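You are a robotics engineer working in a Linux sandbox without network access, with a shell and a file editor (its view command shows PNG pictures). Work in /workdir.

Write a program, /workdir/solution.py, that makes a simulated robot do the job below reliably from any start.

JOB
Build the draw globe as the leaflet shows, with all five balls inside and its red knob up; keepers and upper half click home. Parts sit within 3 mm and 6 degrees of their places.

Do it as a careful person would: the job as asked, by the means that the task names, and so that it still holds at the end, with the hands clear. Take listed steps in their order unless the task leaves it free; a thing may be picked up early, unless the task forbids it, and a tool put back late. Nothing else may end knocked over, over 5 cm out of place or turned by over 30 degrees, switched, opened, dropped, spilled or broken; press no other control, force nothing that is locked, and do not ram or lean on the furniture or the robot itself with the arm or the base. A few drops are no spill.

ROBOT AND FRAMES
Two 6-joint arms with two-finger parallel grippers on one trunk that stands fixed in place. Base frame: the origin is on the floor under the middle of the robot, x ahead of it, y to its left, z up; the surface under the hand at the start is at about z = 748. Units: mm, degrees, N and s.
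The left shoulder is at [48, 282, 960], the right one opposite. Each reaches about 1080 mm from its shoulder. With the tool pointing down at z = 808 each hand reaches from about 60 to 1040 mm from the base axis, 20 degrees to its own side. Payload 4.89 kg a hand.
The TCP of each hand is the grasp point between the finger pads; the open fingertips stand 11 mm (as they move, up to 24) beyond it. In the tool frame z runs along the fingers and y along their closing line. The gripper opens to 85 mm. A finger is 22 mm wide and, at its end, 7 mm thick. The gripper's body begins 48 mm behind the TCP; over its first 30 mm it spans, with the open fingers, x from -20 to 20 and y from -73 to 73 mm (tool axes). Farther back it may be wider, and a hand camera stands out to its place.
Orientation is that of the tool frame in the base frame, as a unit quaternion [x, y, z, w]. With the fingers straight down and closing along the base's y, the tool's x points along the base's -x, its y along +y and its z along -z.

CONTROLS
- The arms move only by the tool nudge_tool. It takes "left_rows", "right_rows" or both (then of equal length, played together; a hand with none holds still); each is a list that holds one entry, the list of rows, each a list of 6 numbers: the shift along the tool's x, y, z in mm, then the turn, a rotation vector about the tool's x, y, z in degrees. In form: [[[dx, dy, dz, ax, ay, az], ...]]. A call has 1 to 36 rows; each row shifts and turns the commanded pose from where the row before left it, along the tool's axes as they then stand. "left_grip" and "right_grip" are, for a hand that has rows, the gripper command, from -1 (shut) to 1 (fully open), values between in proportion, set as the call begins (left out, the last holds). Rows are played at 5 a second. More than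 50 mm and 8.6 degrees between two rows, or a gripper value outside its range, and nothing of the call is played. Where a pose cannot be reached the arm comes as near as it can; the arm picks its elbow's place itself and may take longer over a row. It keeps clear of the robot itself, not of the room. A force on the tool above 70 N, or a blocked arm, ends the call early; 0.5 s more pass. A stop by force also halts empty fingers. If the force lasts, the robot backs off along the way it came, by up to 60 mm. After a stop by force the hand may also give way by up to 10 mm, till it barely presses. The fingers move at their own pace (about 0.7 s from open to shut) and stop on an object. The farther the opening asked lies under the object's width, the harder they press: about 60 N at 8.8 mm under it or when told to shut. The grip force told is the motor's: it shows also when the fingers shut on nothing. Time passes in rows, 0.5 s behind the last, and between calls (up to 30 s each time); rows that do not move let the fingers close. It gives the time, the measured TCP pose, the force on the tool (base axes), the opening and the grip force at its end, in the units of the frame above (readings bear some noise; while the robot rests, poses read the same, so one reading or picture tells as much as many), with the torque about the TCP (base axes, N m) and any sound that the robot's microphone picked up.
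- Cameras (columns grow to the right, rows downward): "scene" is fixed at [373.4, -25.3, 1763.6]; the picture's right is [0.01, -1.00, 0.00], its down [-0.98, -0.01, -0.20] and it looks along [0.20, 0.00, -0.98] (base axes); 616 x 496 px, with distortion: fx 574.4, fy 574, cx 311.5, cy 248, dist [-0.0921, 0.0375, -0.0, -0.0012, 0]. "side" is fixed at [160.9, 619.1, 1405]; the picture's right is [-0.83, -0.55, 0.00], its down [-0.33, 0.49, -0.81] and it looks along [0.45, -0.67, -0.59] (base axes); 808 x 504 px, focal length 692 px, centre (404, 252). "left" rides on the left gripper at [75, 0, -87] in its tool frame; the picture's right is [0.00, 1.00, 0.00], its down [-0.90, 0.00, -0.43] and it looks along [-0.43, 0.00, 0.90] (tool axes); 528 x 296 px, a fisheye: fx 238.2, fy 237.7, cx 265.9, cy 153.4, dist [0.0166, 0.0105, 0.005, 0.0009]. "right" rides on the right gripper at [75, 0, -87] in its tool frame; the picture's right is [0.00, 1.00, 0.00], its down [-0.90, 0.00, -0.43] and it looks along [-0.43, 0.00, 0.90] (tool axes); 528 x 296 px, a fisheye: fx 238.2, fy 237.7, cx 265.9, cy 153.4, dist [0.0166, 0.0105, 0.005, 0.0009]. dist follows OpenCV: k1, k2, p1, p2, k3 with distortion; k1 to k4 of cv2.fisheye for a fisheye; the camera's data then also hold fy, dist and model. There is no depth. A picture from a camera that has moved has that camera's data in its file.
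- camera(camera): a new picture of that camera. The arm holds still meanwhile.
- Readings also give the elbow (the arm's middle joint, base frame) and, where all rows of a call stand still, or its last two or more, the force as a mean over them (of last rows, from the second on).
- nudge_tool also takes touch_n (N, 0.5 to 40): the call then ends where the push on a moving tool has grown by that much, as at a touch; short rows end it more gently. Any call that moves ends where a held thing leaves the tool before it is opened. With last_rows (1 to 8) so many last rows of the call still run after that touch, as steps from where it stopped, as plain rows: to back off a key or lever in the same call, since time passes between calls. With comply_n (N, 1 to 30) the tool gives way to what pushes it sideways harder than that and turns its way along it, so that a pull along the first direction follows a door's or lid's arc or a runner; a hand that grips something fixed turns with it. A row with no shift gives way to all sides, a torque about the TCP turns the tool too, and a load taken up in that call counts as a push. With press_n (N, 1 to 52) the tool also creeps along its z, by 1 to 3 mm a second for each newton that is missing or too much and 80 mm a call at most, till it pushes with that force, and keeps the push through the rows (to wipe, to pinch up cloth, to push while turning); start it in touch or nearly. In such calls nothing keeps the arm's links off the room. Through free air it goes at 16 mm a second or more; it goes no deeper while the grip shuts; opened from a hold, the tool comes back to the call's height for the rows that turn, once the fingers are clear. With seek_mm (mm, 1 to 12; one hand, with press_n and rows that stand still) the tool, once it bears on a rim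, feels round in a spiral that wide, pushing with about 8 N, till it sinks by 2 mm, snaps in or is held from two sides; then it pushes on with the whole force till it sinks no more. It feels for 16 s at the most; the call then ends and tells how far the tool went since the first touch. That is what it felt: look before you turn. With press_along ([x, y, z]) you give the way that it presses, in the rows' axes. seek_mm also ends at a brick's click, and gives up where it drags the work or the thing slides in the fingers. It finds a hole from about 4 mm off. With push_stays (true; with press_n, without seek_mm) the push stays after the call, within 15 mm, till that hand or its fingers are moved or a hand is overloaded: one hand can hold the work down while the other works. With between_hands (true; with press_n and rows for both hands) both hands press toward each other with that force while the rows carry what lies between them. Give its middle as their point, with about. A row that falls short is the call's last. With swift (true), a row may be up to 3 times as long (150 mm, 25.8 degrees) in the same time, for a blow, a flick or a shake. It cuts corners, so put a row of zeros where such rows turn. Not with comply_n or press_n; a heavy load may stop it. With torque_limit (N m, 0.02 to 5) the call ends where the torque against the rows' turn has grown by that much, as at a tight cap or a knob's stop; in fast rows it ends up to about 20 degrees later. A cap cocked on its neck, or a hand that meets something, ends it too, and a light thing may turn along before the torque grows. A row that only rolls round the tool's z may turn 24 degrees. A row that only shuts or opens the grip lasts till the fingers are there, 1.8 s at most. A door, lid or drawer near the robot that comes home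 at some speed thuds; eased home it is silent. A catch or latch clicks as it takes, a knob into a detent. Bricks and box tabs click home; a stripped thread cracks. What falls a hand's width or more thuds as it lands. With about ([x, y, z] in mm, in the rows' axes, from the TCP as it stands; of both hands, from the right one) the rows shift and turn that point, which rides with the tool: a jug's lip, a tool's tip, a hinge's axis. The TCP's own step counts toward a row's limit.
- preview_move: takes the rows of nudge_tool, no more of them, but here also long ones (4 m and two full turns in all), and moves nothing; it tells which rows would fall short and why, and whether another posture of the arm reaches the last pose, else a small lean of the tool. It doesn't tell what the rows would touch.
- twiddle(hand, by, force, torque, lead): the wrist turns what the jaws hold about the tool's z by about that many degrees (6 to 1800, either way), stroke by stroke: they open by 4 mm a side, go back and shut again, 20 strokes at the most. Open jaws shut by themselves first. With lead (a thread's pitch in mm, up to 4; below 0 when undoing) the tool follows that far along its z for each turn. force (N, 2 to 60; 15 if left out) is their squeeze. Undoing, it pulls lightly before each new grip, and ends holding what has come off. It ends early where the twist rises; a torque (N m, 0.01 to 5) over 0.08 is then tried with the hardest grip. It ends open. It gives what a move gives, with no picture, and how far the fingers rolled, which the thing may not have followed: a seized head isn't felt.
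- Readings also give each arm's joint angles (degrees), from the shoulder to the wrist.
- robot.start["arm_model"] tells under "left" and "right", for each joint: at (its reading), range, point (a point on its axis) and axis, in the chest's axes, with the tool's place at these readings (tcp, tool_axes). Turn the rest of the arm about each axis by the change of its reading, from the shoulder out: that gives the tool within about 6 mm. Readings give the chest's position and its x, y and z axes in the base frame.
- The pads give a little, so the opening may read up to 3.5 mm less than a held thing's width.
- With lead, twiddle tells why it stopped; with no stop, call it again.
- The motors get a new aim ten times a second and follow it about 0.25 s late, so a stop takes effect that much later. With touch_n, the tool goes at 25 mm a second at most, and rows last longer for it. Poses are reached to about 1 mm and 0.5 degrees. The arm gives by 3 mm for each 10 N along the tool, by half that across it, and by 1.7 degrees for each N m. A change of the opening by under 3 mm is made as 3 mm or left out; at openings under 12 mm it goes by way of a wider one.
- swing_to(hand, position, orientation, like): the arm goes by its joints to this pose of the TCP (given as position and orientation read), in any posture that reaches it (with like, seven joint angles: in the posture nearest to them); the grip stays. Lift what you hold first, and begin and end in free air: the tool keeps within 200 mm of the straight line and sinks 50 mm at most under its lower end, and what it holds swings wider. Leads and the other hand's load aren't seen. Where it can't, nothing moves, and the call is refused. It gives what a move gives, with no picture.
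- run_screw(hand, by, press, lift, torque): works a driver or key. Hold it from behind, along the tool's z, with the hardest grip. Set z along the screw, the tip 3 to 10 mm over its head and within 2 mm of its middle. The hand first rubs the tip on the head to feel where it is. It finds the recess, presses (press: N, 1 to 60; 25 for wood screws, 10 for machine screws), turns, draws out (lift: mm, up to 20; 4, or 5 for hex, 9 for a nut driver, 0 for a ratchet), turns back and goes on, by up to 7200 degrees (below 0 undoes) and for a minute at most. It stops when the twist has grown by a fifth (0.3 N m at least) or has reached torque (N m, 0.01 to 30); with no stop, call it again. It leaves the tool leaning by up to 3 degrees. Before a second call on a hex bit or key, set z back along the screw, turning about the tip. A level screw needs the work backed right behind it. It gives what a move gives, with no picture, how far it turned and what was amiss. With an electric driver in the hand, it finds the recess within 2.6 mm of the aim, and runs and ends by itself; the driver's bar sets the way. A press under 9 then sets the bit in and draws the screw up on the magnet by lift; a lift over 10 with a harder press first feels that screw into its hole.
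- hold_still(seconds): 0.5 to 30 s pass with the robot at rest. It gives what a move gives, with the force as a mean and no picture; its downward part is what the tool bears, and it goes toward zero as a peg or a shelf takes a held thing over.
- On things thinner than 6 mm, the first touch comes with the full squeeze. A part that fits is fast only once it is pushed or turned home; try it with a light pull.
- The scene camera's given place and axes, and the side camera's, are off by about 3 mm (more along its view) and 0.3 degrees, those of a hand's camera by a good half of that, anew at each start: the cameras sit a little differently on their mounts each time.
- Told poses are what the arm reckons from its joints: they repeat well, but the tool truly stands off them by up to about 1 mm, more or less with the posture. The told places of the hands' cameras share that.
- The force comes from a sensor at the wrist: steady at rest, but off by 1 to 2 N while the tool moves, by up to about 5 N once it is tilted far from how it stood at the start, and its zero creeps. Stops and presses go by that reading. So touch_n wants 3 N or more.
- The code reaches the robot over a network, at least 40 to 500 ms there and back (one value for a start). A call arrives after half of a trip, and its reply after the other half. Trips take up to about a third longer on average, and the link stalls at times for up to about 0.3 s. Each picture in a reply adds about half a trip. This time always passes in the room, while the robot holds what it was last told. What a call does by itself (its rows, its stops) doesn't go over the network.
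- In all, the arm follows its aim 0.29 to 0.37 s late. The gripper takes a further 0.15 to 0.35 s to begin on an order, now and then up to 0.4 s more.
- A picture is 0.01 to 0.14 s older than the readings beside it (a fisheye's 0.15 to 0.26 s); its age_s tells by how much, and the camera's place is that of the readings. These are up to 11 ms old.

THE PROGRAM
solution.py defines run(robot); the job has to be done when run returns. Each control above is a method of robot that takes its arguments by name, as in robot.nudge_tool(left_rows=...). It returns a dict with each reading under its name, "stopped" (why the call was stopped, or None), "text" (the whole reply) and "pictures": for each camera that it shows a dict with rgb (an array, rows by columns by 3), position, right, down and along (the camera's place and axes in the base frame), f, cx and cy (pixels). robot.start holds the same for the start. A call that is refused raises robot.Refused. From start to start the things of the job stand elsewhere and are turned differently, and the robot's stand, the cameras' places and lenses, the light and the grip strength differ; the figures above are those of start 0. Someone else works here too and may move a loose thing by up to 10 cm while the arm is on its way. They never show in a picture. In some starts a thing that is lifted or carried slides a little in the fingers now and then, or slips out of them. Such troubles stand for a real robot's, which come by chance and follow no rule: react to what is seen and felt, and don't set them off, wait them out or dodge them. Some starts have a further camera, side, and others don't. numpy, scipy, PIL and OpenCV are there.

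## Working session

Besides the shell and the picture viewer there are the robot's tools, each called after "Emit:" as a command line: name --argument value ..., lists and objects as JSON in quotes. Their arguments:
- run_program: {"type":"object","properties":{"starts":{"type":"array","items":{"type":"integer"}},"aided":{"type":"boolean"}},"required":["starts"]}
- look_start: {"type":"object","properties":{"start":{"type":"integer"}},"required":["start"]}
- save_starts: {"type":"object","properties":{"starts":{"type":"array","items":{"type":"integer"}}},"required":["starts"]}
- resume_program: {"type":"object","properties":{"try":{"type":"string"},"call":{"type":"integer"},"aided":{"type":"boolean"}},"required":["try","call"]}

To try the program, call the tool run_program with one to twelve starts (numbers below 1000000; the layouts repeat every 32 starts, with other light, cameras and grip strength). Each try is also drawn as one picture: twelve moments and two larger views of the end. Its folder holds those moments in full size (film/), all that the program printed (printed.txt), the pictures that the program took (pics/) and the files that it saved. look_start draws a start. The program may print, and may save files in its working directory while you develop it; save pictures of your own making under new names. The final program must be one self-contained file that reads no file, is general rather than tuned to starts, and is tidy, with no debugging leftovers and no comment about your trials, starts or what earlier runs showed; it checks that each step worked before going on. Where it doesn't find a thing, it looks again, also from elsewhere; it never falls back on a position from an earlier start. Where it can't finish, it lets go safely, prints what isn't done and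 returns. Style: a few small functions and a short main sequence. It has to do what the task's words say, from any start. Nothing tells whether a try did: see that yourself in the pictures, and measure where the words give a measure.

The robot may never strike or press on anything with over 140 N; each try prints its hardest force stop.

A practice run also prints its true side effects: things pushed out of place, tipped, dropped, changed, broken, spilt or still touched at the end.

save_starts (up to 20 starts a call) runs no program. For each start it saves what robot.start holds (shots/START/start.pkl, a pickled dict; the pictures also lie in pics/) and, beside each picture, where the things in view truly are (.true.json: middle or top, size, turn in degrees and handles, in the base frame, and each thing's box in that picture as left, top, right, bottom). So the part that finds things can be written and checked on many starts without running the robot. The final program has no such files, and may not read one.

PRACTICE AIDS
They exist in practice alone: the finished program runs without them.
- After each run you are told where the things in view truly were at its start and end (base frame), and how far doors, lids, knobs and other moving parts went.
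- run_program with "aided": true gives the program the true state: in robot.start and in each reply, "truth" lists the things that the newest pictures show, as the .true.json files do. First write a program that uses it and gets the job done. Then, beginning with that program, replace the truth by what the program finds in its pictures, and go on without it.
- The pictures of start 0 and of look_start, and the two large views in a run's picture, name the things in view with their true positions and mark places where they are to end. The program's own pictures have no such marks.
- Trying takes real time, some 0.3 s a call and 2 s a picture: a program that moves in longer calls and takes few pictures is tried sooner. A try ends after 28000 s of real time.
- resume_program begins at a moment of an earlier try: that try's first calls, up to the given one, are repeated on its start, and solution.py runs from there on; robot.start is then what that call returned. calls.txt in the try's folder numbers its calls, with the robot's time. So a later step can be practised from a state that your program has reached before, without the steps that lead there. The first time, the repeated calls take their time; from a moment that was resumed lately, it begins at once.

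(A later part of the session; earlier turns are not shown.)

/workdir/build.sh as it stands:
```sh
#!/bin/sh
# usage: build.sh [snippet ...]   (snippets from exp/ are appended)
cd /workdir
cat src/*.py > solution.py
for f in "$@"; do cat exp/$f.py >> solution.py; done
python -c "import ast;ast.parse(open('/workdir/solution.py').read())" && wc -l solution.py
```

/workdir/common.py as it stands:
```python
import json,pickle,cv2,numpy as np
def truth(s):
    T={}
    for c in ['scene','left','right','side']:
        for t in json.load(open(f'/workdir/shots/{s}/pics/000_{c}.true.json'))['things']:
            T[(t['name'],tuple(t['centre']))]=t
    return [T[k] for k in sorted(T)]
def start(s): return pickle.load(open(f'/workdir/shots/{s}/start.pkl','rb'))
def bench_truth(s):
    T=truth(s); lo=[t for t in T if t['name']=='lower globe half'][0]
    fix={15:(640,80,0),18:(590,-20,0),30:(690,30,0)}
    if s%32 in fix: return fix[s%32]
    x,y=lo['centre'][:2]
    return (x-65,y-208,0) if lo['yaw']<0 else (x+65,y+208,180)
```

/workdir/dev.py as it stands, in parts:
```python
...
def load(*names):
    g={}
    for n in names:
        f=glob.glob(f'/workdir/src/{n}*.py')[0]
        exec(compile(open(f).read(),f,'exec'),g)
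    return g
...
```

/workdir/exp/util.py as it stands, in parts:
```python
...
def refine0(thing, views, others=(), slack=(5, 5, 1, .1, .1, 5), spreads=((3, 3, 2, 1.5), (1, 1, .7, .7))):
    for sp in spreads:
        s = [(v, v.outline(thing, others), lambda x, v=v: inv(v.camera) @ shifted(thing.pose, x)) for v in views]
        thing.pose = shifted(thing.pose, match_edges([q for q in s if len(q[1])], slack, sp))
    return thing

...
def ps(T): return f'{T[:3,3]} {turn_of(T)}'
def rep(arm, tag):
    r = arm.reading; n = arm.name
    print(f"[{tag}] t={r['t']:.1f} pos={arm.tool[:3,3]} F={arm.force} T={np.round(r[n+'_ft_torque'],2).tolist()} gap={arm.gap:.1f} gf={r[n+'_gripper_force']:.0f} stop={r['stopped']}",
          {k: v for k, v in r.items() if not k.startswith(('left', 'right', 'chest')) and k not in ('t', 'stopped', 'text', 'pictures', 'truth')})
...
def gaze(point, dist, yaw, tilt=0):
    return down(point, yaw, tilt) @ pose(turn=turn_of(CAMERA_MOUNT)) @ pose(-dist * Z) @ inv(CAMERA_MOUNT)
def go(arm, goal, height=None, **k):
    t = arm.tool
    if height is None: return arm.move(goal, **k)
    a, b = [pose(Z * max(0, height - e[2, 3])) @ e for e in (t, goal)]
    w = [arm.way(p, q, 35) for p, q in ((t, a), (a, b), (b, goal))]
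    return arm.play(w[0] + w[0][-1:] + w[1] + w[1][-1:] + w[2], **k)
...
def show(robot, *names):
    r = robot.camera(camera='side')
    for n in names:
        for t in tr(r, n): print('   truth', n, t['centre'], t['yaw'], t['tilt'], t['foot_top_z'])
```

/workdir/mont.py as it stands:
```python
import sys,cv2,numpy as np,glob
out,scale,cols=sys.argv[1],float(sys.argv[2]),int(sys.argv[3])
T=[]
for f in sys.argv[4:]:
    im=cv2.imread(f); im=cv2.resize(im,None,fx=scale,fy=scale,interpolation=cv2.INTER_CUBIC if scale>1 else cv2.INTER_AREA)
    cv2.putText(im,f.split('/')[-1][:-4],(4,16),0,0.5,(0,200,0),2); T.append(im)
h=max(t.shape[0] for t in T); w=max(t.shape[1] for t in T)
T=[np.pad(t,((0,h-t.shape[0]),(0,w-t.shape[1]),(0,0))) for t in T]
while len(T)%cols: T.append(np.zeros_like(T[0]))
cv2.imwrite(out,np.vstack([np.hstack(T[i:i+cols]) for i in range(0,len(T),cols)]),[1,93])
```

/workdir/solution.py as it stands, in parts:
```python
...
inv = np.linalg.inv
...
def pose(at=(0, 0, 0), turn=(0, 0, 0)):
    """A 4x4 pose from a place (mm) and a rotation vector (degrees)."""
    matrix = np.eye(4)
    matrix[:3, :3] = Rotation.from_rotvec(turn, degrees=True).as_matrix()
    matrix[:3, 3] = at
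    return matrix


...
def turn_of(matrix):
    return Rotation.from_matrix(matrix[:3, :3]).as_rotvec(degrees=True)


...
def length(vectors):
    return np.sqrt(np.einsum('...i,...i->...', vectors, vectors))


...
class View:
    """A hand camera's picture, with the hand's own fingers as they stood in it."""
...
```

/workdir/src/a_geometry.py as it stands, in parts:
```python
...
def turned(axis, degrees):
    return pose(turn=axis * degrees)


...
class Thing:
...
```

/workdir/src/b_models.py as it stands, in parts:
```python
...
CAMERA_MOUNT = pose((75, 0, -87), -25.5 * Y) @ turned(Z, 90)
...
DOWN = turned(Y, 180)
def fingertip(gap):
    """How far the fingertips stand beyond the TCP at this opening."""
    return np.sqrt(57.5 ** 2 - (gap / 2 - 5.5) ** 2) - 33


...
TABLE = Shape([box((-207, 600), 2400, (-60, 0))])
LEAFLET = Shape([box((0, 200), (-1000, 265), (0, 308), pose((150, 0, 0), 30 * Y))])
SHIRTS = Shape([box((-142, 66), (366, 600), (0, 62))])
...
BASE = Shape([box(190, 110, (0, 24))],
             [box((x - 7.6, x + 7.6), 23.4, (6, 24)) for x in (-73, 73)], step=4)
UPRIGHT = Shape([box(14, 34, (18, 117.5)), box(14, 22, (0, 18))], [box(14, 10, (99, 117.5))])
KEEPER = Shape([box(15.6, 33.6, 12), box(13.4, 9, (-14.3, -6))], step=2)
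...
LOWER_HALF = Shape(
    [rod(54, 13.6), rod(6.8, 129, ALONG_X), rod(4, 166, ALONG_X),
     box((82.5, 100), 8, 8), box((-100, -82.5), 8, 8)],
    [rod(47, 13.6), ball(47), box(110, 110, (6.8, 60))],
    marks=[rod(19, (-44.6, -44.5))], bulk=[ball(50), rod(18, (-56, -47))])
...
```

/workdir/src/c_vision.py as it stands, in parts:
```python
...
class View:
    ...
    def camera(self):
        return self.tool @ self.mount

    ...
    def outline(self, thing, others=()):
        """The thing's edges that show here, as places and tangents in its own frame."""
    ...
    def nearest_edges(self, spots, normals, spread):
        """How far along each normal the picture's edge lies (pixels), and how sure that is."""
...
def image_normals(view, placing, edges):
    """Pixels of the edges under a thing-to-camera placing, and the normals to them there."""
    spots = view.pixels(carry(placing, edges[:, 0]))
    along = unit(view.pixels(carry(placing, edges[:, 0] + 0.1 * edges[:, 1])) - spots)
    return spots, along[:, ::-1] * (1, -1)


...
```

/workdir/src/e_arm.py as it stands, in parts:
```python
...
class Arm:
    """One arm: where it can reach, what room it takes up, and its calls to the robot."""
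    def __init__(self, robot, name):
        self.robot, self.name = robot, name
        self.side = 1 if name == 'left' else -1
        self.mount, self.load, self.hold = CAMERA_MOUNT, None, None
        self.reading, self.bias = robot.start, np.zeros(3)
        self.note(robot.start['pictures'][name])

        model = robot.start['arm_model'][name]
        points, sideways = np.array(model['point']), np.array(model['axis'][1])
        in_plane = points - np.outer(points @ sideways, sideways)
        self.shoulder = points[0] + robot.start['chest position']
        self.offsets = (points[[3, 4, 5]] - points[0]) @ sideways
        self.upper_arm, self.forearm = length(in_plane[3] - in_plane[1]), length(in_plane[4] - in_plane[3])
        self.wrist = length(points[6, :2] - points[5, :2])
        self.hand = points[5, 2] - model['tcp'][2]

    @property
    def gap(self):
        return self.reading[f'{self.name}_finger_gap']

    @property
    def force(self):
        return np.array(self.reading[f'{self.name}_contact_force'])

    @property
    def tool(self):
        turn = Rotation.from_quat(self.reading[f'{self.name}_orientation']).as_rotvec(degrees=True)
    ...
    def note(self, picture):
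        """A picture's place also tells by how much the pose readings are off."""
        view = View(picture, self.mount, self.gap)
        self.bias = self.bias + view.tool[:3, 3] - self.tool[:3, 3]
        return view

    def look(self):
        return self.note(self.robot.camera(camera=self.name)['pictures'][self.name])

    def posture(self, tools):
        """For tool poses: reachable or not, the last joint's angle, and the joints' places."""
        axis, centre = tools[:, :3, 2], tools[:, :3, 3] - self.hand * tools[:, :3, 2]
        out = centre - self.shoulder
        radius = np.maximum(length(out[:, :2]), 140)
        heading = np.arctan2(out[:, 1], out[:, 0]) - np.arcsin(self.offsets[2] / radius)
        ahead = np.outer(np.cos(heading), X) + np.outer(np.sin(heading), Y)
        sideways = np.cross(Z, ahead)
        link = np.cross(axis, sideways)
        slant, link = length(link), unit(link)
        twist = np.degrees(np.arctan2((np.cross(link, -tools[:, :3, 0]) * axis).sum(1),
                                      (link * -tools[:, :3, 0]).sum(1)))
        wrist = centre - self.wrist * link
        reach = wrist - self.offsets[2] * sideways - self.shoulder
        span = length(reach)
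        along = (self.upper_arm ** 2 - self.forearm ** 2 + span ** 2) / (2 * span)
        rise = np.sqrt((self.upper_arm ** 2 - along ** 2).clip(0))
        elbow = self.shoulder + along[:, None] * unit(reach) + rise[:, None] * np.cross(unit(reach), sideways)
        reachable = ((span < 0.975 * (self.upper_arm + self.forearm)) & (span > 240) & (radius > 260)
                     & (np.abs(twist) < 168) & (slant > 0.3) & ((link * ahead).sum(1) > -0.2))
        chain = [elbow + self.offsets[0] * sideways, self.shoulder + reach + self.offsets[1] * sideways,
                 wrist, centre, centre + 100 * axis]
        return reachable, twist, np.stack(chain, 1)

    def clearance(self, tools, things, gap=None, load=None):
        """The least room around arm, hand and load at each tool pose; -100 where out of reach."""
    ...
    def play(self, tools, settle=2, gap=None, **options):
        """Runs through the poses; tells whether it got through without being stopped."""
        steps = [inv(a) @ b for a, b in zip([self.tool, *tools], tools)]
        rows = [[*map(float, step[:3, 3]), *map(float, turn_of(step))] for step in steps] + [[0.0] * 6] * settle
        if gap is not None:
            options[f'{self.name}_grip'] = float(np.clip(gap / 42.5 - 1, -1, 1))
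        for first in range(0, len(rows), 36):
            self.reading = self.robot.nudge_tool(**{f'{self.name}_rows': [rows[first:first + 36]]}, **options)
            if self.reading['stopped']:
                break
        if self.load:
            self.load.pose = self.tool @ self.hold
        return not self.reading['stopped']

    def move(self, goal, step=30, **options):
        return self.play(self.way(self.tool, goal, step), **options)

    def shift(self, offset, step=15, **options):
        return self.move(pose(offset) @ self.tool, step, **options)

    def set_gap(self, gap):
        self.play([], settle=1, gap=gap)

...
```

```bash
cd /workdir; grep -v -E '^(left_|right_|chest|t: |left joints)' runs/005_start12/printed.txt | cut -c1-260; ls runs/005_start12/pics
```

```text
[view] t=6.8 pos=[541.4 100.5 933. ] F=[-0.3  0.4  0.3] T=[-0.04, -0.05, 0.0] gap=85.1 gf=0 stop=None {}
  err [ 0.1  0.5 -0.2] [ 0.  0. -0.]
[view] t=11.4 pos=[580.5   1.5 933. ] F=[-0.4  0.5 -0.2] T=[-0.06, -0.06, -0.01] gap=85.1 gf=0 stop=None {}
  err [ 0.  -0.5 -0.2] [0.  0.  0.2]
[view] t=18.4 pos=[559.2  78.5 933. ] F=[ 0.3 -0.3  0. ] T=[0.05, 0.03, 0.0] gap=85.1 gf=0 stop=None {}
  err [ 0.  -0.8 -0.2] [-0.2 -0.2 -0.2]
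[view] t=27.1 pos=[610.6 -26.8 932.8] F=[-0.4  0.5 -0.2] T=[-0.07, -0.05, 0.02] gap=85.1 gf=0 stop=None {}
  err [-1.3 -2.  -0. ] [ 0.  -0.4  3. ]
mount [-1.2 -0.3 -0.1] [-0.18, 0.23, -0.09]
bench [639.5  29.7 740.1] [-0.   0.   0.2] base [639.4  29.4 739.9] [ -0.    0.  -89.9]
upright [528.9 108.7 740.3] [ 0.1  0.  57.6]
upright [452.8 -35.3 740.9] [ 0.1  0.2 99.5]
upright [528.7 109.  740.3] [ 0.1  0.1 57.9]
[at grip] t=39.2 pos=[529.2 108.7 849.4] F=[-0.1  0.   0.2] T=[0.01, -0.01, 0.03] gap=40.3 gf=0 stop=None {}
  err [-0.3 -0.  -0.2] [-0.4  0.2  0.3]
[shut] t=40.9 pos=[529.2 108.7 849.4] F=[0.  0.3 0.3] T=[-0.03, 0.01, 0.03] gap=14.1 gf=50 stop=None {}
[lifted] t=43.2 pos=[528.9 109.2 909.4] F=[-0.4  0.5 -1.3] T=[-0.08, -0.06, 0.0] gap=14.1 gf=50 stop=None {}
[over] t=52.6 pos=[639.5 102.3 880.7] F=[-0.1  0.2  0. ] T=[-0.03, -0.02, 0.01] gap=14.1 gf=50 stop=None {}
hold [ -0.1  -0.5 109.2] [-127.5 -126.9   -0.6] -> [ -0.4  -0.6 108.9] [126.2 128.    1. ]
base [639.3  29.2 739.6] [ -0.    0.  -89.7]
[pre] t=54.6 pos=[638.1 102.6 876.9] F=[-0.1  0.4  0.1] T=[-0.03, 0.01, 0.02] gap=14.1 gf=50 stop=None {}
[in] t=57.5 pos=[639.1 102.7 856.5] F=[-0.3  0.1  1. ] T=[-0.02, -0.08, 0.0] gap=14.1 gf=50 stop=stopped in row 10 (left hand): the force on the tool changed by as much as was asked; the commanded pose now lies on the row's line, as far along as the tool got {
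stopped in row 10 (left hand): the force on the tool changed by as much as was asked; the commanded pose now lies on the row's line, as far along as the tool got
  off seat [-0.8  0.5  1.7] [0.  0.2 0. ]
[pressed] t=59.6 pos=[639.1 102.6 856.4] F=[-4.   1.8 15.6] T=[-0.01, 0.09, 0.05] gap=14.1 gf=50 stop=None {}
  off seat [-0.7  0.7  1.6] [0.2 0.2 0.1]
[open] t=62.2 pos=[639.1 102.5 856.4] F=[-0.3  0.3  0.3] T=[-0.05, -0.06, 0.0] gap=40.0 gf=0 stop=None {}
   truth forked upright [640.0, 103.0, 805.0] -90.0 0 [746.0, 864.0]
   truth forked upright [453.0, -35.0, 799.0] 100.0 0 [740.0, 857.0]
   truth draw globe base [640.0, 30.0, 752.0] -90.0 0 [740.0, 764.0]
upright [452.3 -35.2 740.5] [ 0.1  0.2 99.9]
[at grip] t=77.1 pos=[452.5 -35.  849.4] F=[-0.1  0.4  0.3] T=[-0.06, -0.01, 0.01] gap=40.0 gf=0 stop=None {}
  err [0.1 0.1 0.1] [-0.  -0.   0.4]
[shut] t=78.9 pos=[452.  -35.6 849.4] F=[-0.1  0.2  0.4] T=[-0.01, -0.03, 0.02] gap=14.1 gf=49 stop=None {}
[lifted] t=81.2 pos=[451.9 -35.5 909.6] F=[-0.2  0.2 -1.1] T=[-0.02, -0.02, -0.01] gap=14.1 gf=50 stop=None {}
[over] t=92.9 pos=[639.6 -42.8 880.8] F=[-0.1  0.3 -0.2] T=[-0.04, -0.01, 0.01] gap=14.1 gf=50 stop=None {}
hold [ -1.    0.7 108.9] [127.1 127.1   0. ] -> [ -1.3   0.2 109.5] [-127.  -127.6    0.1]
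base [638.4  29.3 739.2] [ -0.    0.  -89.8]
[pre] t=94.9 pos=[638.9 -43.6 875.6] F=[-0.2  0.7  0. ] T=[-0.11, -0.02, -0.01] gap=14.1 gf=50 stop=None {}
[in] t=97.8 pos=[639.3 -43.8 856. ] F=[-0.1  0.2  1.3] T=[-0.02, -0.05, 0.01] gap=14.1 gf=50 stop=stopped in row 10 (left hand): the force on the tool changed by as much as was asked; the commanded pose now lies on the row's line, as far along as the tool got 
stopped in row 10 (left hand): the force on the tool changed by as much as was asked; the commanded pose now lies on the row's line, as far along as the tool got
  off seat [ 0.5 -0.1  1.9] [-0.1  0.1  0.2]
[pressed] t=99.9 pos=[639.4 -44.  856. ] F=[-2.9  2.1 14.3] T=[0.07, 0.02, -0.01] gap=14.1 gf=49 stop=None {}
  off seat [0.5 0.5 1.9] [0.2 0.2 0.2]
[open] t=102.3 pos=[640.  -44.1 856.3] F=[0.1 0.2 0.1] T=[-0.01, 0.0, 0.01] gap=40.0 gf=0 stop=None {}
   truth forked upright [640.0, 103.0, 805.0] -90.0 0 [746.0, 864.0]
   truth forked upright [639.0, -43.0, 805.0] -90.0 0 [746.0, 864.0]
   truth draw globe base [639.0, 30.0, 752.0] -90.0 0 [740.0, 764.0]
000_left.json
000_left.png
000_right.json
000_right.png
000_scene.json
000_scene.png
000_side.json
000_side.png
004_left.json
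004_left.png
006_left.json
006_left.png
009_left.json
009_left.png
012_left.json
012_left.png
015_left.json
015_left.png
022_left.json
022_left.png
024_left.json
024_left.png
029_left.json
029_left.png
033_side.json
033_side.png
037_left.json
037_left.png
045_left.json
045_left.png
047_left.json
047_left.png
052_left.json
052_left.png
056_side.json
056_side.png
```

View /workdir/runs/005_start12/film.png

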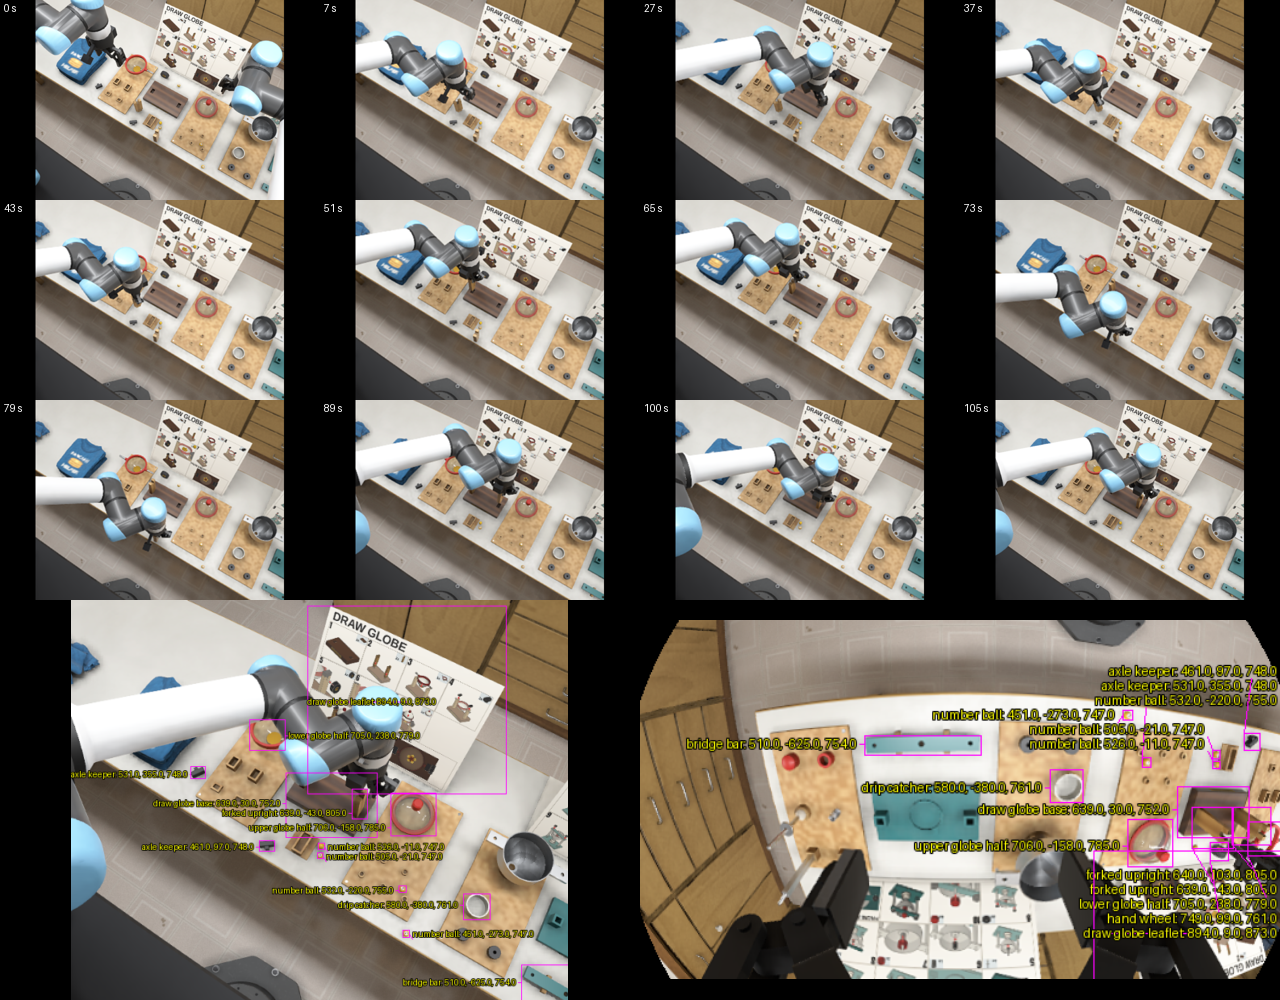

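```bash
cd /workdir
tail -8 runs/005_start12/calls.txt
python - <<'EOF'
import re
p='/workdir/src/e_arm.py'; s=open(p).read()
s=s.replace("""        self.note(robot.start['pictures'][name])
""","""        self.note(robot.start['pictures'][name])
""")
s=s.replace("""    @property
    def tool(self):
        turn =""","""    @property
    def measured(self):
        turn =""")
s=s.replace("""        \"\"\"A picture's place also tells by how much the pose readings are off.\"\"\"
        view = View(picture, self.mount, self.gap)
        self.bias = self.bias + view.tool[:3, 3] - self.tool[:3, 3]
        return view
""","""        \"\"\"A picture's place tells the tool's pose more finely than the readings do.\"\"\"
        view = View(picture, self.mount, self.gap)
        self.bias = self.bias + 0.5 * (view.tool[:3, 3] - self.measured[:3, 3])
        self.tool = view.tool
        return view
""")
s=s.replace("""        if self.load:
            self.load.pose = self.tool @ self.hold
        return not""","""        self.tool = [self.tool, *tools][-1]
        error = inv(self.tool) @ self.measured
        if self.reading['stopped'] or 'press_n' in options or max(length(error[:3, 3]), length(turn_of(error))) > 1.5:
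            self.tool = self.measured
        if self.load:
            self.load.pose = self.tool @ self.hold
        return not""")
s=s.replace("np.abs(twist) < 168","np.abs(twist) < 165")
open(p,'w').write(s)
EOF
python -c "
import pickle,numpy as np
m,b=pickle.load(open('/workdir/runs/005_start12/state.pkl','rb')); print(np.round(m,5).tolist()); print(np.round(b,4).tolist())"
cat > exp/e2.py <<'EOF'

def run(robot):
    print({k: type(v).__name__ for k, v in robot.start.items()})
    import os
    print(os.getcwd(), os.path.exists('/workdir/shots/12/start.pkl'))
EOF
./build.sh util e2
```

```text
36 93.2 s camera
37 94.9 s nudge_tool
38 97.8 s nudge_tool
39 99.9 s nudge_tool
40 100.2 s camera
41 102.3 s nudge_tool
42 104.7 s nudge_tool
43 105.0 s camera
[[0.00316, -0.90121, -0.43337, 73.7908], [0.99999, 0.0016, 0.00396, -0.31309], [-0.00288, -0.43338, 0.90121, -87.06909], [0.0, 0.0, 0.0, 1.0]]
[[0.0028, 1.0, 0.0003, 638.3651], [-1.0, 0.0028, -0.0001, 29.338], [-0.0001, -0.0003, 1.0, 739.2454], [0.0, 0.0, 0.0, 1.0]]
562 solution.py
```

Emit:
resume_program --try "005_start12" --call 55 --aided true

```text
refused: call: 1 to 43 in that try
```

Emit:
resume_program --try "005_start12" --call 42 --aided true

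```text
start 12: the program ran to its end; ended at 105 s after 0 calls; force stops 0; side effects: none; picture: runs/006_start12/film.png
truly, at the start (base frame, mm): draw globe base middle [640.0, 30.0, 752.0], turned -90.0 degrees; forked upright middle [529.0, 109.0, 799.0], turned 58.0 degrees; forked upright middle [453.0, -35.0, 799.0], turned 100.0 degrees; lower globe half middle [705.0, 238.0, 779.0], turned -90.0 degrees; number ball middle [532.0, -220.0, 755.0], turned 66.0 degrees; number ball middle [526.0, -11.0, 747.0], turned -168.0 degrees; number ball middle [451.0, -273.0, 747.0], turned 34.0 degrees; number ball middle [505.0, -21.0, 747.0], turned -41.0 degrees; number ball middle [740.0, 12.0, 747.0], turned 52.0 degrees; hand wheel middle [749.0, 99.0, 761.0], turned -179.0 degrees; axle keeper middle [531.0, 355.0, 748.0], turned 59.0 degrees; axle keeper middle [461.0, 97.0, 748.0], turned -142.0 degrees; upper globe half middle [706.0, -158.0, 785.0], turned -165.0 degrees; batter funnel middle [705.0, -415.0, 800.0], turned -90.0 degrees; drip catcher middle [580.0, -380.0, 761.0], turned -90.0 degrees; thumb nut middle [510.0, -380.0, 756.0], turned -90.0 degrees
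truly, at the end (base frame, mm): draw globe base middle [639.0, 30.0, 752.0], turned -90.0 degrees; forked upright middle [640.0, 103.0, 805.0], turned -90.0 degrees; forked upright middle [639.0, -43.0, 805.0], turned -90.0 degrees; lower globe half middle [705.0, 238.0, 779.0], turned -90.0 degrees; number ball middle [532.0, -220.0, 755.0], turned 66.0 degrees; number ball middle [526.0, -11.0, 747.0], turned -168.0 degrees; number ball middle [451.0, -273.0, 747.0], turned 34.0 degrees; number ball middle [505.0, -21.0, 747.0], turned -41.0 degrees; number ball middle [740.0, 12.0, 747.0], turned 52.0 degrees; hand wheel middle [749.0, 99.0, 761.0], turned -179.0 degrees; axle keeper middle [531.0, 355.0, 748.0], turned 59.0 degrees; axle keeper middle [461.0, 97.0, 748.0], turned -142.0 degrees; upper globe half middle [706.0, -158.0, 785.0], turned -165.0 degrees; draw globe leaflet middle [894.0, 9.0, 873.0], turned -90.0 degrees; bridge bar middle [510.0, -625.0, 754.0], turned -90.0 degrees; drip catcher middle [580.0, -380.0, 761.0], turned -90.0 degrees
{'stopped': 'NoneType', 'text': 'str', 't': 'float', 'left_position': 'list', 'left_orientation': 'list', 'left_contact_force': 'list', 'left_mean force': 'list', 'left_ft_torque': 'list', 'left_finger_gap': 'float', 'left_gripper_force': 'float', 'left_joint angles': 'list', 'left_elbow': 'list', 'right_position': 'list', 'right_orientation': 'list', 'right_contact_force': 'list', 'right_mean force': 'list', 'right_ft_torque': 'list', 'right_finger_gap': 'float', 'right_gripper_force': 'float', 'right_joint angles': 'list', 'right_elbow': 'list', "left joints allow a turn about the tool's z of": 'list', 'chest position': 'list', 'chest axes': 'list', 'truth': 'list', 'pictures': 'dict', 'arm_model': 'dict'}
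/workdir/runs/006_start12 True
```

```bash
cd /workdir; python - <<'EOF'
from common import *
np.set_printoptions(precision=2,suppress=True)
s=start(12); m=s['arm_model']['left']
for k,v in m.items(): print(k,np.array(v).tolist())
print([ (np.array(start(i)['left_orientation']).tolist(),np.array(start(i)['right_orientation']).tolist()) for i in range(0,32,5)])
EOF
```

```text
at [7.06, 4.27, 0.0, 96.44, 100.72, 89.96, 7.1]
range [[-170.0, 170.0], [-95.0, 112.0], [0.0, 0.0], [2.0, 164.0], [-66.0, 273.0], [-170.0, 170.0], [-175.0, 175.0]]
point [[60.0, 420.0, 0.0], [43.0, 283.0, 0.0], [43.0, 283.0, 0.0], [90.6, 409.2, 423.8], [472.8, 361.8, 351.0], [457.2, 235.8, 351.0], [556.5, 223.4, 251.0]]
axis [[0.0, 0.0, -1.0], [0.1229, 0.9924, 0.0], [0.0, 0.0, 0.0], [0.1229, 0.9924, 0.0], [-0.1229, -0.9924, 0.0], [0.9924, -0.1229, 0.0002], [-0.0001, 0.0006, 1.0]]
slides [False, False, False, False, False, False, False]
tcp [556.5, 223.4, 109.0]
tool_axes [[-1.0, -0.0008, -0.0001], [-0.0008, 1.0, -0.0006], [0.0001, -0.0006, -1.0]]
[([0.0, 1.0, 0.0, 0.0], [0.0, 1.0, 0.0, 0.0]), ([0.0, 1.0, 0.0, 0.0], [0.0, 1.0, 0.0, 0.0]), ([0.0, 1.0, 0.0, 0.0], [0.0, 1.0, 0.0, 0.0]), ([0.001, 1.0, 0.001, 0.0], [0.001, 1.0, 0.0, 0.0]), ([0.0, 1.0, 0.0, 0.0], [0.0, 1.0, 0.0, 0.0]), ([0.0, 1.0, 0.0, 0.0], [0.0, 1.0, 0.0, 0.0]), ([0.0, 1.0, -0.001, 0.0], [0.0, 1.0, 0.0, 0.0])]
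```

```bash
cd /workdir; python - <<'EOF'
p='/workdir/src/e_arm.py'; s=open(p).read()
s=s.replace("""        self.wrist = length(points[6, :2] - points[5, :2])
        self.hand = points[5, 2] - model['tcp'][2]
""","""        self.hand = (points[5] - model['tcp']) @ model['axis'][6]
        self.wrist = length(np.cross(points[5] - model['tcp'], model['axis'][6]))
""")
open(p,'w').write(s)
EOF
cat >> exp/util.py <<'EOF'
def arms(robot):
    for n in 'left', 'right':
        if n not in robot.start['pictures']: robot.start['pictures'][n] = robot.camera(camera=n)['pictures'][n]
    L, R = Arm(robot, 'left'), Arm(robot, 'right')
    L.mount = CAMERA_MOUNT @ pose(inv(CAMERA_MOUNT)[:3, :3] @ [-1.2, -0.3, -0.1], (-0.18, 0.23, -0.09))
    return L, R
def sound(arm): print('   ', [l for l in arm.reading['text'].split('\n') if not l.startswith(('left_', 'right_', 'chest', 't: ', 'left joints', 'right joints'))])
def grip_pose(centre, closing_turn, angle, depth, width, off=0):
    return pose(centre) @ closing_turn @ DOWN @ turned(Y, angle) @ pose((off, 0, depth - fingertip(width)))
EOF
cat > exp/e2.py <<'EOF'

def run(robot):
    L, R = arms(robot)
    base = Thing(BASE, pose((639.3, 29.6, 740), -89.9 * Z))
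    ups = [Thing(UPRIGHT, base.pose @ pose((x, 0, 6.2))) for x in (-73, 73)]
    low = Thing(LOWER_HALF, pose((705, 238, 804), -90 * Z))
    V = []
    for yaw in 0, 60:
        go(L, gaze(low.pose[:3, 3], 260, yaw), 950); V.append(L.look())
    refine0(low, V, [], (3, 3, 2, 2, 2, 3)); print('lower', ps(low.pose))
    # ring wall on the robot's side (local -y), closing along local y
    grip = grip_pose((0, -50.5, 0), np.eye(4), 0, 4, 7)
    go(L, pose(40 * Z) @ low.pose @ grip, 900, gap=30); v = L.look()
    refine0(low, [v], [], (2, 2, 1, 1, 1, 2)); print('lower', ps(low.pose))
    L.move(low.pose @ grip, 10, touch_n=10); rep(L, 'at grip')
    L.set_gap(0); rep(L, 'shut'); v = L.look()
    hold = inv(L.tool) @ low.pose
    L.shift(110 * Z); rep(L, 'lifted'); v = L.look()
    low.pose = v.tool @ hold
    refine0(low, [v], [], (2, 2, 2, 3, 3, 3)); print('hold change', ps(inv(hold) @ inv(v.tool) @ low.pose)); hold = inv(v.tool) @ low.pose
    seat = base.pose @ pose((0, 0, 109.3))
    go(L, pose(75 * Z) @ seat @ inv(hold), 930); v = L.look()
    L.move(pose(25 * Z) @ seat @ inv(hold)); v = L.look()
    low.pose = v.tool @ hold
    refine0(low, [v], [], (1, 1, 1, 1, 1, 1)); print('hold change', ps(inv(hold) @ inv(v.tool) @ low.pose)); hold = inv(v.tool) @ low.pose
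    refine0(base, [v], [low] + ups, (2, 2, .5, .05, .05, 1)); print('base', ps(base.pose))
    for u in ups: refine0(u, [v], [low], (2, 2, .5, .5, .5, 1)); print('  upright', ps(inv(base.pose) @ u.pose))
    seat = base.pose @ pose((0, 0, 109.3))
    L.move(pose(22 * Z) @ seat @ inv(hold))
    L.move(pose(-3 * Z) @ seat @ inv(hold), 3, touch_n=5); rep(L, 'in'); print('  off seat', ps(inv(seat) @ L.tool @ hold))
    L.look()
    L.set_gap(30); rep(L, 'open'); L.look()
    L.shift(50 * Z); v = L.look()
    low.pose = seat; refine0(low, [v], ups, (1, 1, 1, 5, 5, 1)); print('lower rel', ps(inv(seat) @ low.pose))
    show(robot, 'lower globe half', 'draw globe base')
    # keeper
    k = Thing(KEEPER, pose((531, 355, 748))); V = []
    for yaw in 60, -30:
        go(L, gaze(k.pose[:3, 3], 220, yaw), 930); V.append(L.look())
    pickle.dump((V, base.pose, low.pose), open('state.pkl', 'wb')) if 0 else None
EOF
./build.sh util e2
```

```text
606 solution.py
```

Emit:
resume_program --try "005_start12" --call 42 --aided true

```text
start 12: the program ran to its end; ended at 163 s after 29 calls; force stops 0; side effects: none; picture: runs/007_start12/film.png
truly, at the start (base frame, mm): draw globe base middle [640.0, 30.0, 752.0], turned -90.0 degrees; forked upright middle [529.0, 109.0, 799.0], turned 58.0 degrees; forked upright middle [453.0, -35.0, 799.0], turned 100.0 degrees; lower globe half middle [705.0, 238.0, 779.0], turned -90.0 degrees; number ball middle [532.0, -220.0, 755.0], turned 66.0 degrees; number ball middle [526.0, -11.0, 747.0], turned -168.0 degrees; number ball middle [451.0, -273.0, 747.0], turned 34.0 degrees; number ball middle [505.0, -21.0, 747.0], turned -41.0 degrees; number ball middle [740.0, 12.0, 747.0], turned 52.0 degrees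; hand wheel middle [749.0, 99.0, 761.0], turned -179.0 degrees; axle keeper middle [531.0, 355.0, 748.0], turned 59.0 degrees; axle keeper middle [461.0, 97.0, 748.0], turned -142.0 degrees; upper globe half middle [706.0, -158.0, 785.0], turned -165.0 degrees; batter funnel middle [705.0, -415.0, 800.0], turned -90.0 degrees; drip catcher middle [580.0, -380.0, 761.0], turned -90.0 degrees; thumb nut middle [510.0, -380.0, 756.0], turned -90.0 degrees
truly, at the end (base frame, mm): draw globe base middle [639.0, 30.0, 752.0], turned -90.0 degrees; forked upright middle [640.0, 103.0, 805.0], turned -90.0 degrees; forked upright middle [639.0, -43.0, 805.0], turned -90.0 degrees; lower globe half middle [639.0, 30.0, 825.0], turned -90.0 degrees; number ball middle [532.0, -220.0, 755.0], turned 66.0 degrees; number ball middle [526.0, -11.0, 747.0], turned -168.0 degrees; number ball middle [451.0, -273.0, 747.0], turned 34.0 degrees; number ball middle [505.0, -21.0, 747.0], turned -41.0 degrees; number ball middle [740.0, 12.0, 747.0], turned 52.0 degrees; hand wheel middle [749.0, 99.0, 761.0], turned -179.0 degrees; axle keeper middle [531.0, 355.0, 748.0], turned 59.0 degrees; axle keeper middle [461.0, 97.0, 748.0], turned -142.0 degrees; upper globe half middle [706.0, -158.0, 785.0], turned -165.0 degrees; folded blue t-shirt middle [606.0, 508.0, 791.0], turned -90.0 degrees; folded blue t-shirt middle [608.0, 515.0, 771.0], turned -89.0 degrees; folded blue t-shirt middle [596.0, 509.0, 750.0], turned -91.0 degrees
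lower [704.6 237.5 804.4] [ -0.5   0.1 -90. ]
lower [704.7 236.9 804.7] [  0.1   0.7 -89.8]
[at grip] t=127.9 pos=[654.3 236.6 825.5] F=[-0.2  0.1  0.2] T=[-0.03, -0.04, 0.03] gap=30.0 gf=0 stop=None {}
[shut] t=129.6 pos=[654.3 236.6 825.5] F=[ 0.  -0.3  0.5] T=[-0.02, -0.05, 0.01] gap=8.5 gf=50 stop=None {}
[lifted] t=133.1 pos=[654.4 237.4 935.5] F=[-0.2  0.3 -2.5] T=[-0.03, 0.09, 0.0] gap=8.5 gf=50 stop=None {}
hold change [-0.2  0.  -0.8] [ 0.5 -0.6  0.2]
hold change [-0.1 -0.2  0.1] [-0.2  0.1  0. ]
base [638.6  29.3 740. ] [  0.    0.  -89.9]
  upright [-72.9   0.4   6.3] [-0.3  0.   0.1]
  upright [73.2  0.3  6.2] [0.  0.1 0.1]
[in] t=144.3 pos=[588.5  29.4 871.1] F=[-0.1  0.1 -1.7] T=[-0.01, 0.05, 0.01] gap=8.1 gf=50 stop=stopped in row 10 (left hand): the force on the tool changed by as much as was asked; the commanded pose now lies on the row's line, as far along as the tool got {'stopped in row 10 (left hand)': "the force on the tool changed by as much as was asked; the commanded pose now lies on the row's line, as far along as the tool got"}
  off seat [0.3 0.4 1. ] [0.7 0.1 0. ]
[open] t=146.3 pos=[588.8  29.5 871.1] F=[-0.1  0.1  0.1] T=[0.01, -0.02, 0.01] gap=30.3 gf=0 stop=None {}
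lower rel [0.2 0.6 0.9] [-0.4  0.3  0. ]
   truth lower globe half [639.0, 30.0, 825.0] -90.0 1 [793.0, 857.0]
   truth draw globe base [639.0, 30.0, 752.0] -90.0 0 [740.0, 764.0]
```

```bash
cd /workdir; ls runs/007_start12/pics/*.png; python mont.py v/m.jpg 0.9 3 $(ls runs/007_start12/pics/*left.png | tail -9); tail -4 runs/007_start12/calls.txt
```

```text
runs/007_start12/pics/058_left.png
runs/007_start12/pics/059_right.png
runs/007_start12/pics/062_left.png
runs/007_start12/pics/064_left.png
runs/007_start12/pics/067_left.png
runs/007_start12/pics/070_left.png
runs/007_start12/pics/073_left.png
runs/007_start12/pics/075_left.png
runs/007_start12/pics/077_left.png
runs/007_start12/pics/081_left.png
runs/007_start12/pics/083_left.png
runs/007_start12/pics/086_left.png
runs/007_start12/pics/087_side.png
runs/007_start12/pics/089_left.png
runs/007_start12/pics/092_left.png
68 156.4 s nudge_tool
69 156.8 s camera
70 162.4 s nudge_tool
71 162.8 s camera
```

View /workdir/v/m.jpg

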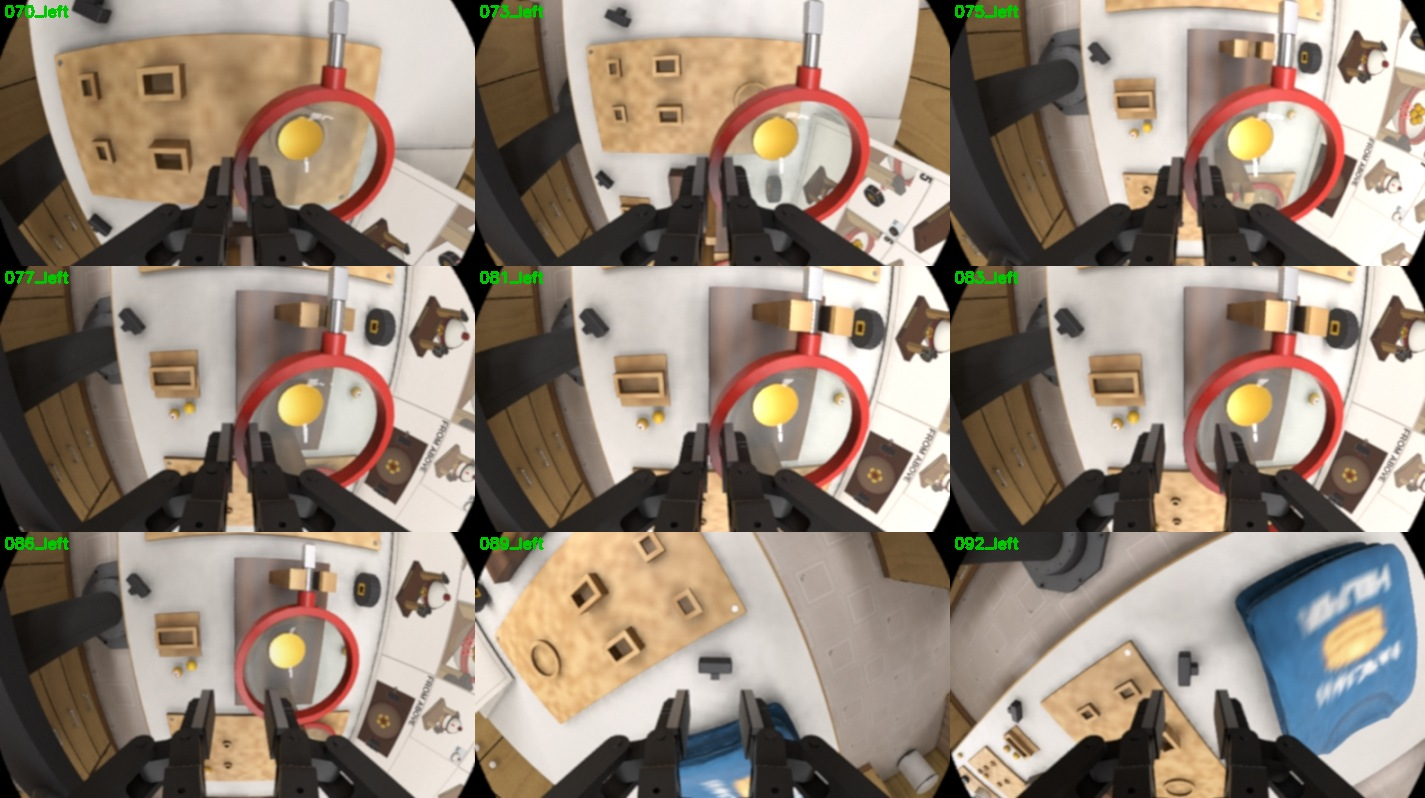

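```bash
cd /workdir; cat >> exp/util.py <<'EOF'
def escore(thing, views, others=()):
    w = []
    for v in views:
        e = v.outline(thing, others)
        if len(e): w.append(v.nearest_edges(*image_normals(v, inv(v.camera) @ thing.pose, e), 0.8)[1])
    return np.concatenate(w).mean()
def find_keeper(at, V):
    c = [refine0(Thing(KEEPER, pose(at, yaw * Z) @ turned(Y, 90) @ pose(4.5 * Z)), V, [], (3, 3, .5, .1, .1, 15)) for yaw in range(0, 360, 20)]
    s = [escore(k, V) for k in c]; print(np.round(s, 2).tolist())
    return c[int(np.argmax(s))]
EOF
cat > exp/e3.py <<'EOF'

def run(robot):
    L, R = arms(robot)
    base = Thing(BASE, pose((639.0, 29.6, 740), -89.9 * Z))
    ups = [Thing(UPRIGHT, base.pose @ pose((x, 0, 6.2))) for x in (-73, 73)]
    low = Thing(LOWER_HALF, base.pose @ pose((0, 0, 110)))
    V = [L.look()]
    at = np.array((531, 355, 748))
    go(L, gaze(at, 200, 40)); V.append(L.look())
    k = find_keeper(at, V); print('keeper', ps(k.pose))
    # keeper x is vertical (down); approach between +x and -z of the keeper
    opts = []
    for flip in 0, 180:
        for yaw in 0, 180:
            c = 1.5
            grip = DOWN @ turned(Y, -45) @ pose((0, 0, -c / 2 ** .5 - fingertip(34))) @ turned(Z, flip)
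            seat = ups[0].pose @ pose(124 * Z, yaw * Z)
            T = np.array([k.pose @ grip, seat @ grip])
            opts.append((grip, seat)); print(flip, yaw, T[:, :3, 2], T[:, :3, 0], L.posture(T)[:2], L.clearance(T, [Thing(TABLE, pose((640, 30, 740))), Thing(SHIRTS, pose((640, 30, 740))), Thing(LEAFLET, pose((640, 30, 740))), low] + ups, 44))
    pickle.dump((k.pose, opts), open('state.pkl', 'wb'))
EOF
./build.sh util e3
```

```text
596 solution.py
```

Emit:
resume_program --try "007_start12" --call 70

```text
start 12: the program ran to its end; ended at 168 s after 5 calls; force stops 0; side effects: none; picture: runs/008_start12/film.png
truly, at the start (base frame, mm): draw globe base middle [640.0, 30.0, 752.0], turned -90.0 degrees; forked upright middle [529.0, 109.0, 799.0], turned 58.0 degrees; forked upright middle [453.0, -35.0, 799.0], turned 100.0 degrees; lower globe half middle [705.0, 238.0, 779.0], turned -90.0 degrees; number ball middle [532.0, -220.0, 755.0], turned 66.0 degrees; number ball middle [526.0, -11.0, 747.0], turned -168.0 degrees; number ball middle [451.0, -273.0, 747.0], turned 34.0 degrees; number ball middle [505.0, -21.0, 747.0], turned -41.0 degrees; number ball middle [740.0, 12.0, 747.0], turned 52.0 degrees; hand wheel middle [749.0, 99.0, 761.0], turned -179.0 degrees; axle keeper middle [531.0, 355.0, 748.0], turned 59.0 degrees; axle keeper middle [461.0, 97.0, 748.0], turned -142.0 degrees; upper globe half middle [706.0, -158.0, 785.0], turned -165.0 degrees; batter funnel middle [705.0, -415.0, 800.0], turned -90.0 degrees; drip catcher middle [580.0, -380.0, 761.0], turned -90.0 degrees; thumb nut middle [510.0, -380.0, 756.0], turned -90.0 degrees
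truly, at the end (base frame, mm): draw globe base middle [639.0, 30.0, 752.0], turned -90.0 degrees; forked upright middle [640.0, 103.0, 805.0], turned -90.0 degrees; forked upright middle [639.0, -43.0, 805.0], turned -90.0 degrees; lower globe half middle [639.0, 30.0, 825.0], turned -90.0 degrees; number ball middle [532.0, -220.0, 755.0], turned 66.0 degrees; number ball middle [526.0, -11.0, 747.0], turned -168.0 degrees; number ball middle [451.0, -273.0, 747.0], turned 34.0 degrees; number ball middle [505.0, -21.0, 747.0], turned -41.0 degrees; number ball middle [740.0, 12.0, 747.0], turned 52.0 degrees; hand wheel middle [749.0, 99.0, 761.0], turned -179.0 degrees; axle keeper middle [531.0, 355.0, 748.0], turned 59.0 degrees; axle keeper middle [461.0, 97.0, 748.0], turned -142.0 degrees; upper globe half middle [706.0, -158.0, 785.0], turned -165.0 degrees; folded blue t-shirt middle [606.0, 508.0, 791.0], turned -90.0 degrees; folded blue t-shirt middle [608.0, 515.0, 771.0], turned -89.0 degrees; folded blue t-shirt middle [596.0, 509.0, 750.0], turned -91.0 degrees
[0.07, 0.15, 0.2, 0.15, 0.12, 0.13, 0.1, 0.09, 0.09, 0.1, 0.15, 0.63, 0.63, 0.63, 0.1, 0.09, 0.13, 0.09]
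keeper [528.  351.1 749.6] [ 91.4  51.6 -91.5]
0 0 [[ 0.4  0.6 -0.7]
 [ 0.  -0.7 -0.7]] [[ 0.4  0.6  0.7]
 [-0.   0.7 -0.7]] (array([ True,  True]), array([113.6,  90.6])) [3.5 5.6]
0 180 [[ 0.4  0.6 -0.7]
 [-0.   0.7 -0.7]] [[ 0.4  0.6  0.7]
 [ 0.  -0.7 -0.7]] (array([ True,  True]), array([ 113.6, -130.6])) [ 3.5 -0.2]
180 0 [[ 0.4  0.6 -0.7]
 [ 0.  -0.7 -0.7]] [[-0.4 -0.6 -0.7]
 [ 0.  -0.7  0.7]] (array([ True,  True]), array([-66.4, -89.4])) [3.5 5.6]
180 180 [[ 0.4  0.6 -0.7]
 [-0.   0.7 -0.7]] [[-0.4 -0.6 -0.7]
 [-0.   0.7  0.7]] (array([ True,  True]), array([-66.4,  49.4])) [ 3.5 -0.2]
```

```bash
cd /workdir; cat > exp/e3.py <<'EOF'

def run(robot):
    L, R = arms(robot)
    base = Thing(BASE, pose((639.0, 29.6, 740), -89.9 * Z))
    ups = [Thing(UPRIGHT, base.pose @ pose((x, 0, 6.2))) for x in (-73, 73)]
    low = Thing(LOWER_HALF, base.pose @ pose((0, 0, 110)))
    kp, opts = pickle.load(open('/workdir/runs/008_start12/state.pkl', 'rb'))
    k = Thing(KEEPER, kp); grip, seat = opts[0]
    V = [L.look()]
    L.move(pose(50 * Z) @ k.pose @ grip, gap=46); V.append(L.look())
    refine0(k, V, [], (2, 2, 2, .1, .1, 3)); print('keeper', ps(k.pose))
    L.move(k.pose @ grip, 8, touch_n=8); rep(L, 'at grip')
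    L.set_gap(0); rep(L, 'shut'); v = L.look()
    hold = inv(L.tool) @ k.pose
    k.pose = v.tool @ hold
    refine0(k, [v], [], (2, 2, 2, 3, 3, 3)); print('hold change', ps(inv(hold) @ inv(v.tool) @ k.pose), escore(k, [v]))
    L.shift(50 * Z); rep(L, 'lifted'); v = L.look()
    k.pose = v.tool @ hold
    refine0(k, [v], [], (2, 2, 2, 3, 3, 3)); print('hold change', ps(inv(hold) @ inv(v.tool) @ k.pose), escore(k, [v])); hold = inv(v.tool) @ k.pose
    go(L, pose(40 * Z) @ seat @ inv(hold), 950); v1 = L.look()
    L.move(pose(15 * Z) @ seat @ inv(hold)); v = L.look()
    k.pose = v.tool @ hold
    refine0(k, [v], [], (1, 1, 1, 1, 1, 1)); print('hold change', ps(inv(hold) @ inv(v.tool) @ k.pose), escore(k, [v])); hold = inv(v.tool) @ k.pose
    u = ups[0]
    refine0(u, [v1, v], [low, k], (2, 2, 1, .2, .2, .5)); print('  upright', ps(inv(base.pose) @ u.pose))
    seat = u.pose @ pose(123.5 * Z)
    L.move(pose(12 * Z) @ seat @ inv(hold))
    L.move(pose(-3 * Z) @ seat @ inv(hold), 2, touch_n=5); rep(L, 'in'); print('  off seat', ps(inv(seat) @ L.tool @ hold)); sound(L)
    L.look()
    pickle.dump((hold, seat), open('state.pkl', 'wb'))
    for f in 10, 20, 30, 45:
        L.play([], press_n=f, press_along=(inv(L.tool)[:3, :3] @ -Z).tolist(), settle=6); rep(L, f'press {f}'); sound(L); print('  off seat', ps(inv(seat) @ L.tool @ hold))
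    L.look()
    L.set_gap(46); rep(L, 'open'); L.shift(30 * Z); L.look()
    show(robot, 'axle keeper', 'draw globe base')
EOF
./build.sh util e3; tail -3 runs/008_start12/calls.txt
```

```text
611 solution.py
73 163.7 s camera
74 167.2 s nudge_tool
75 167.5 s camera
```

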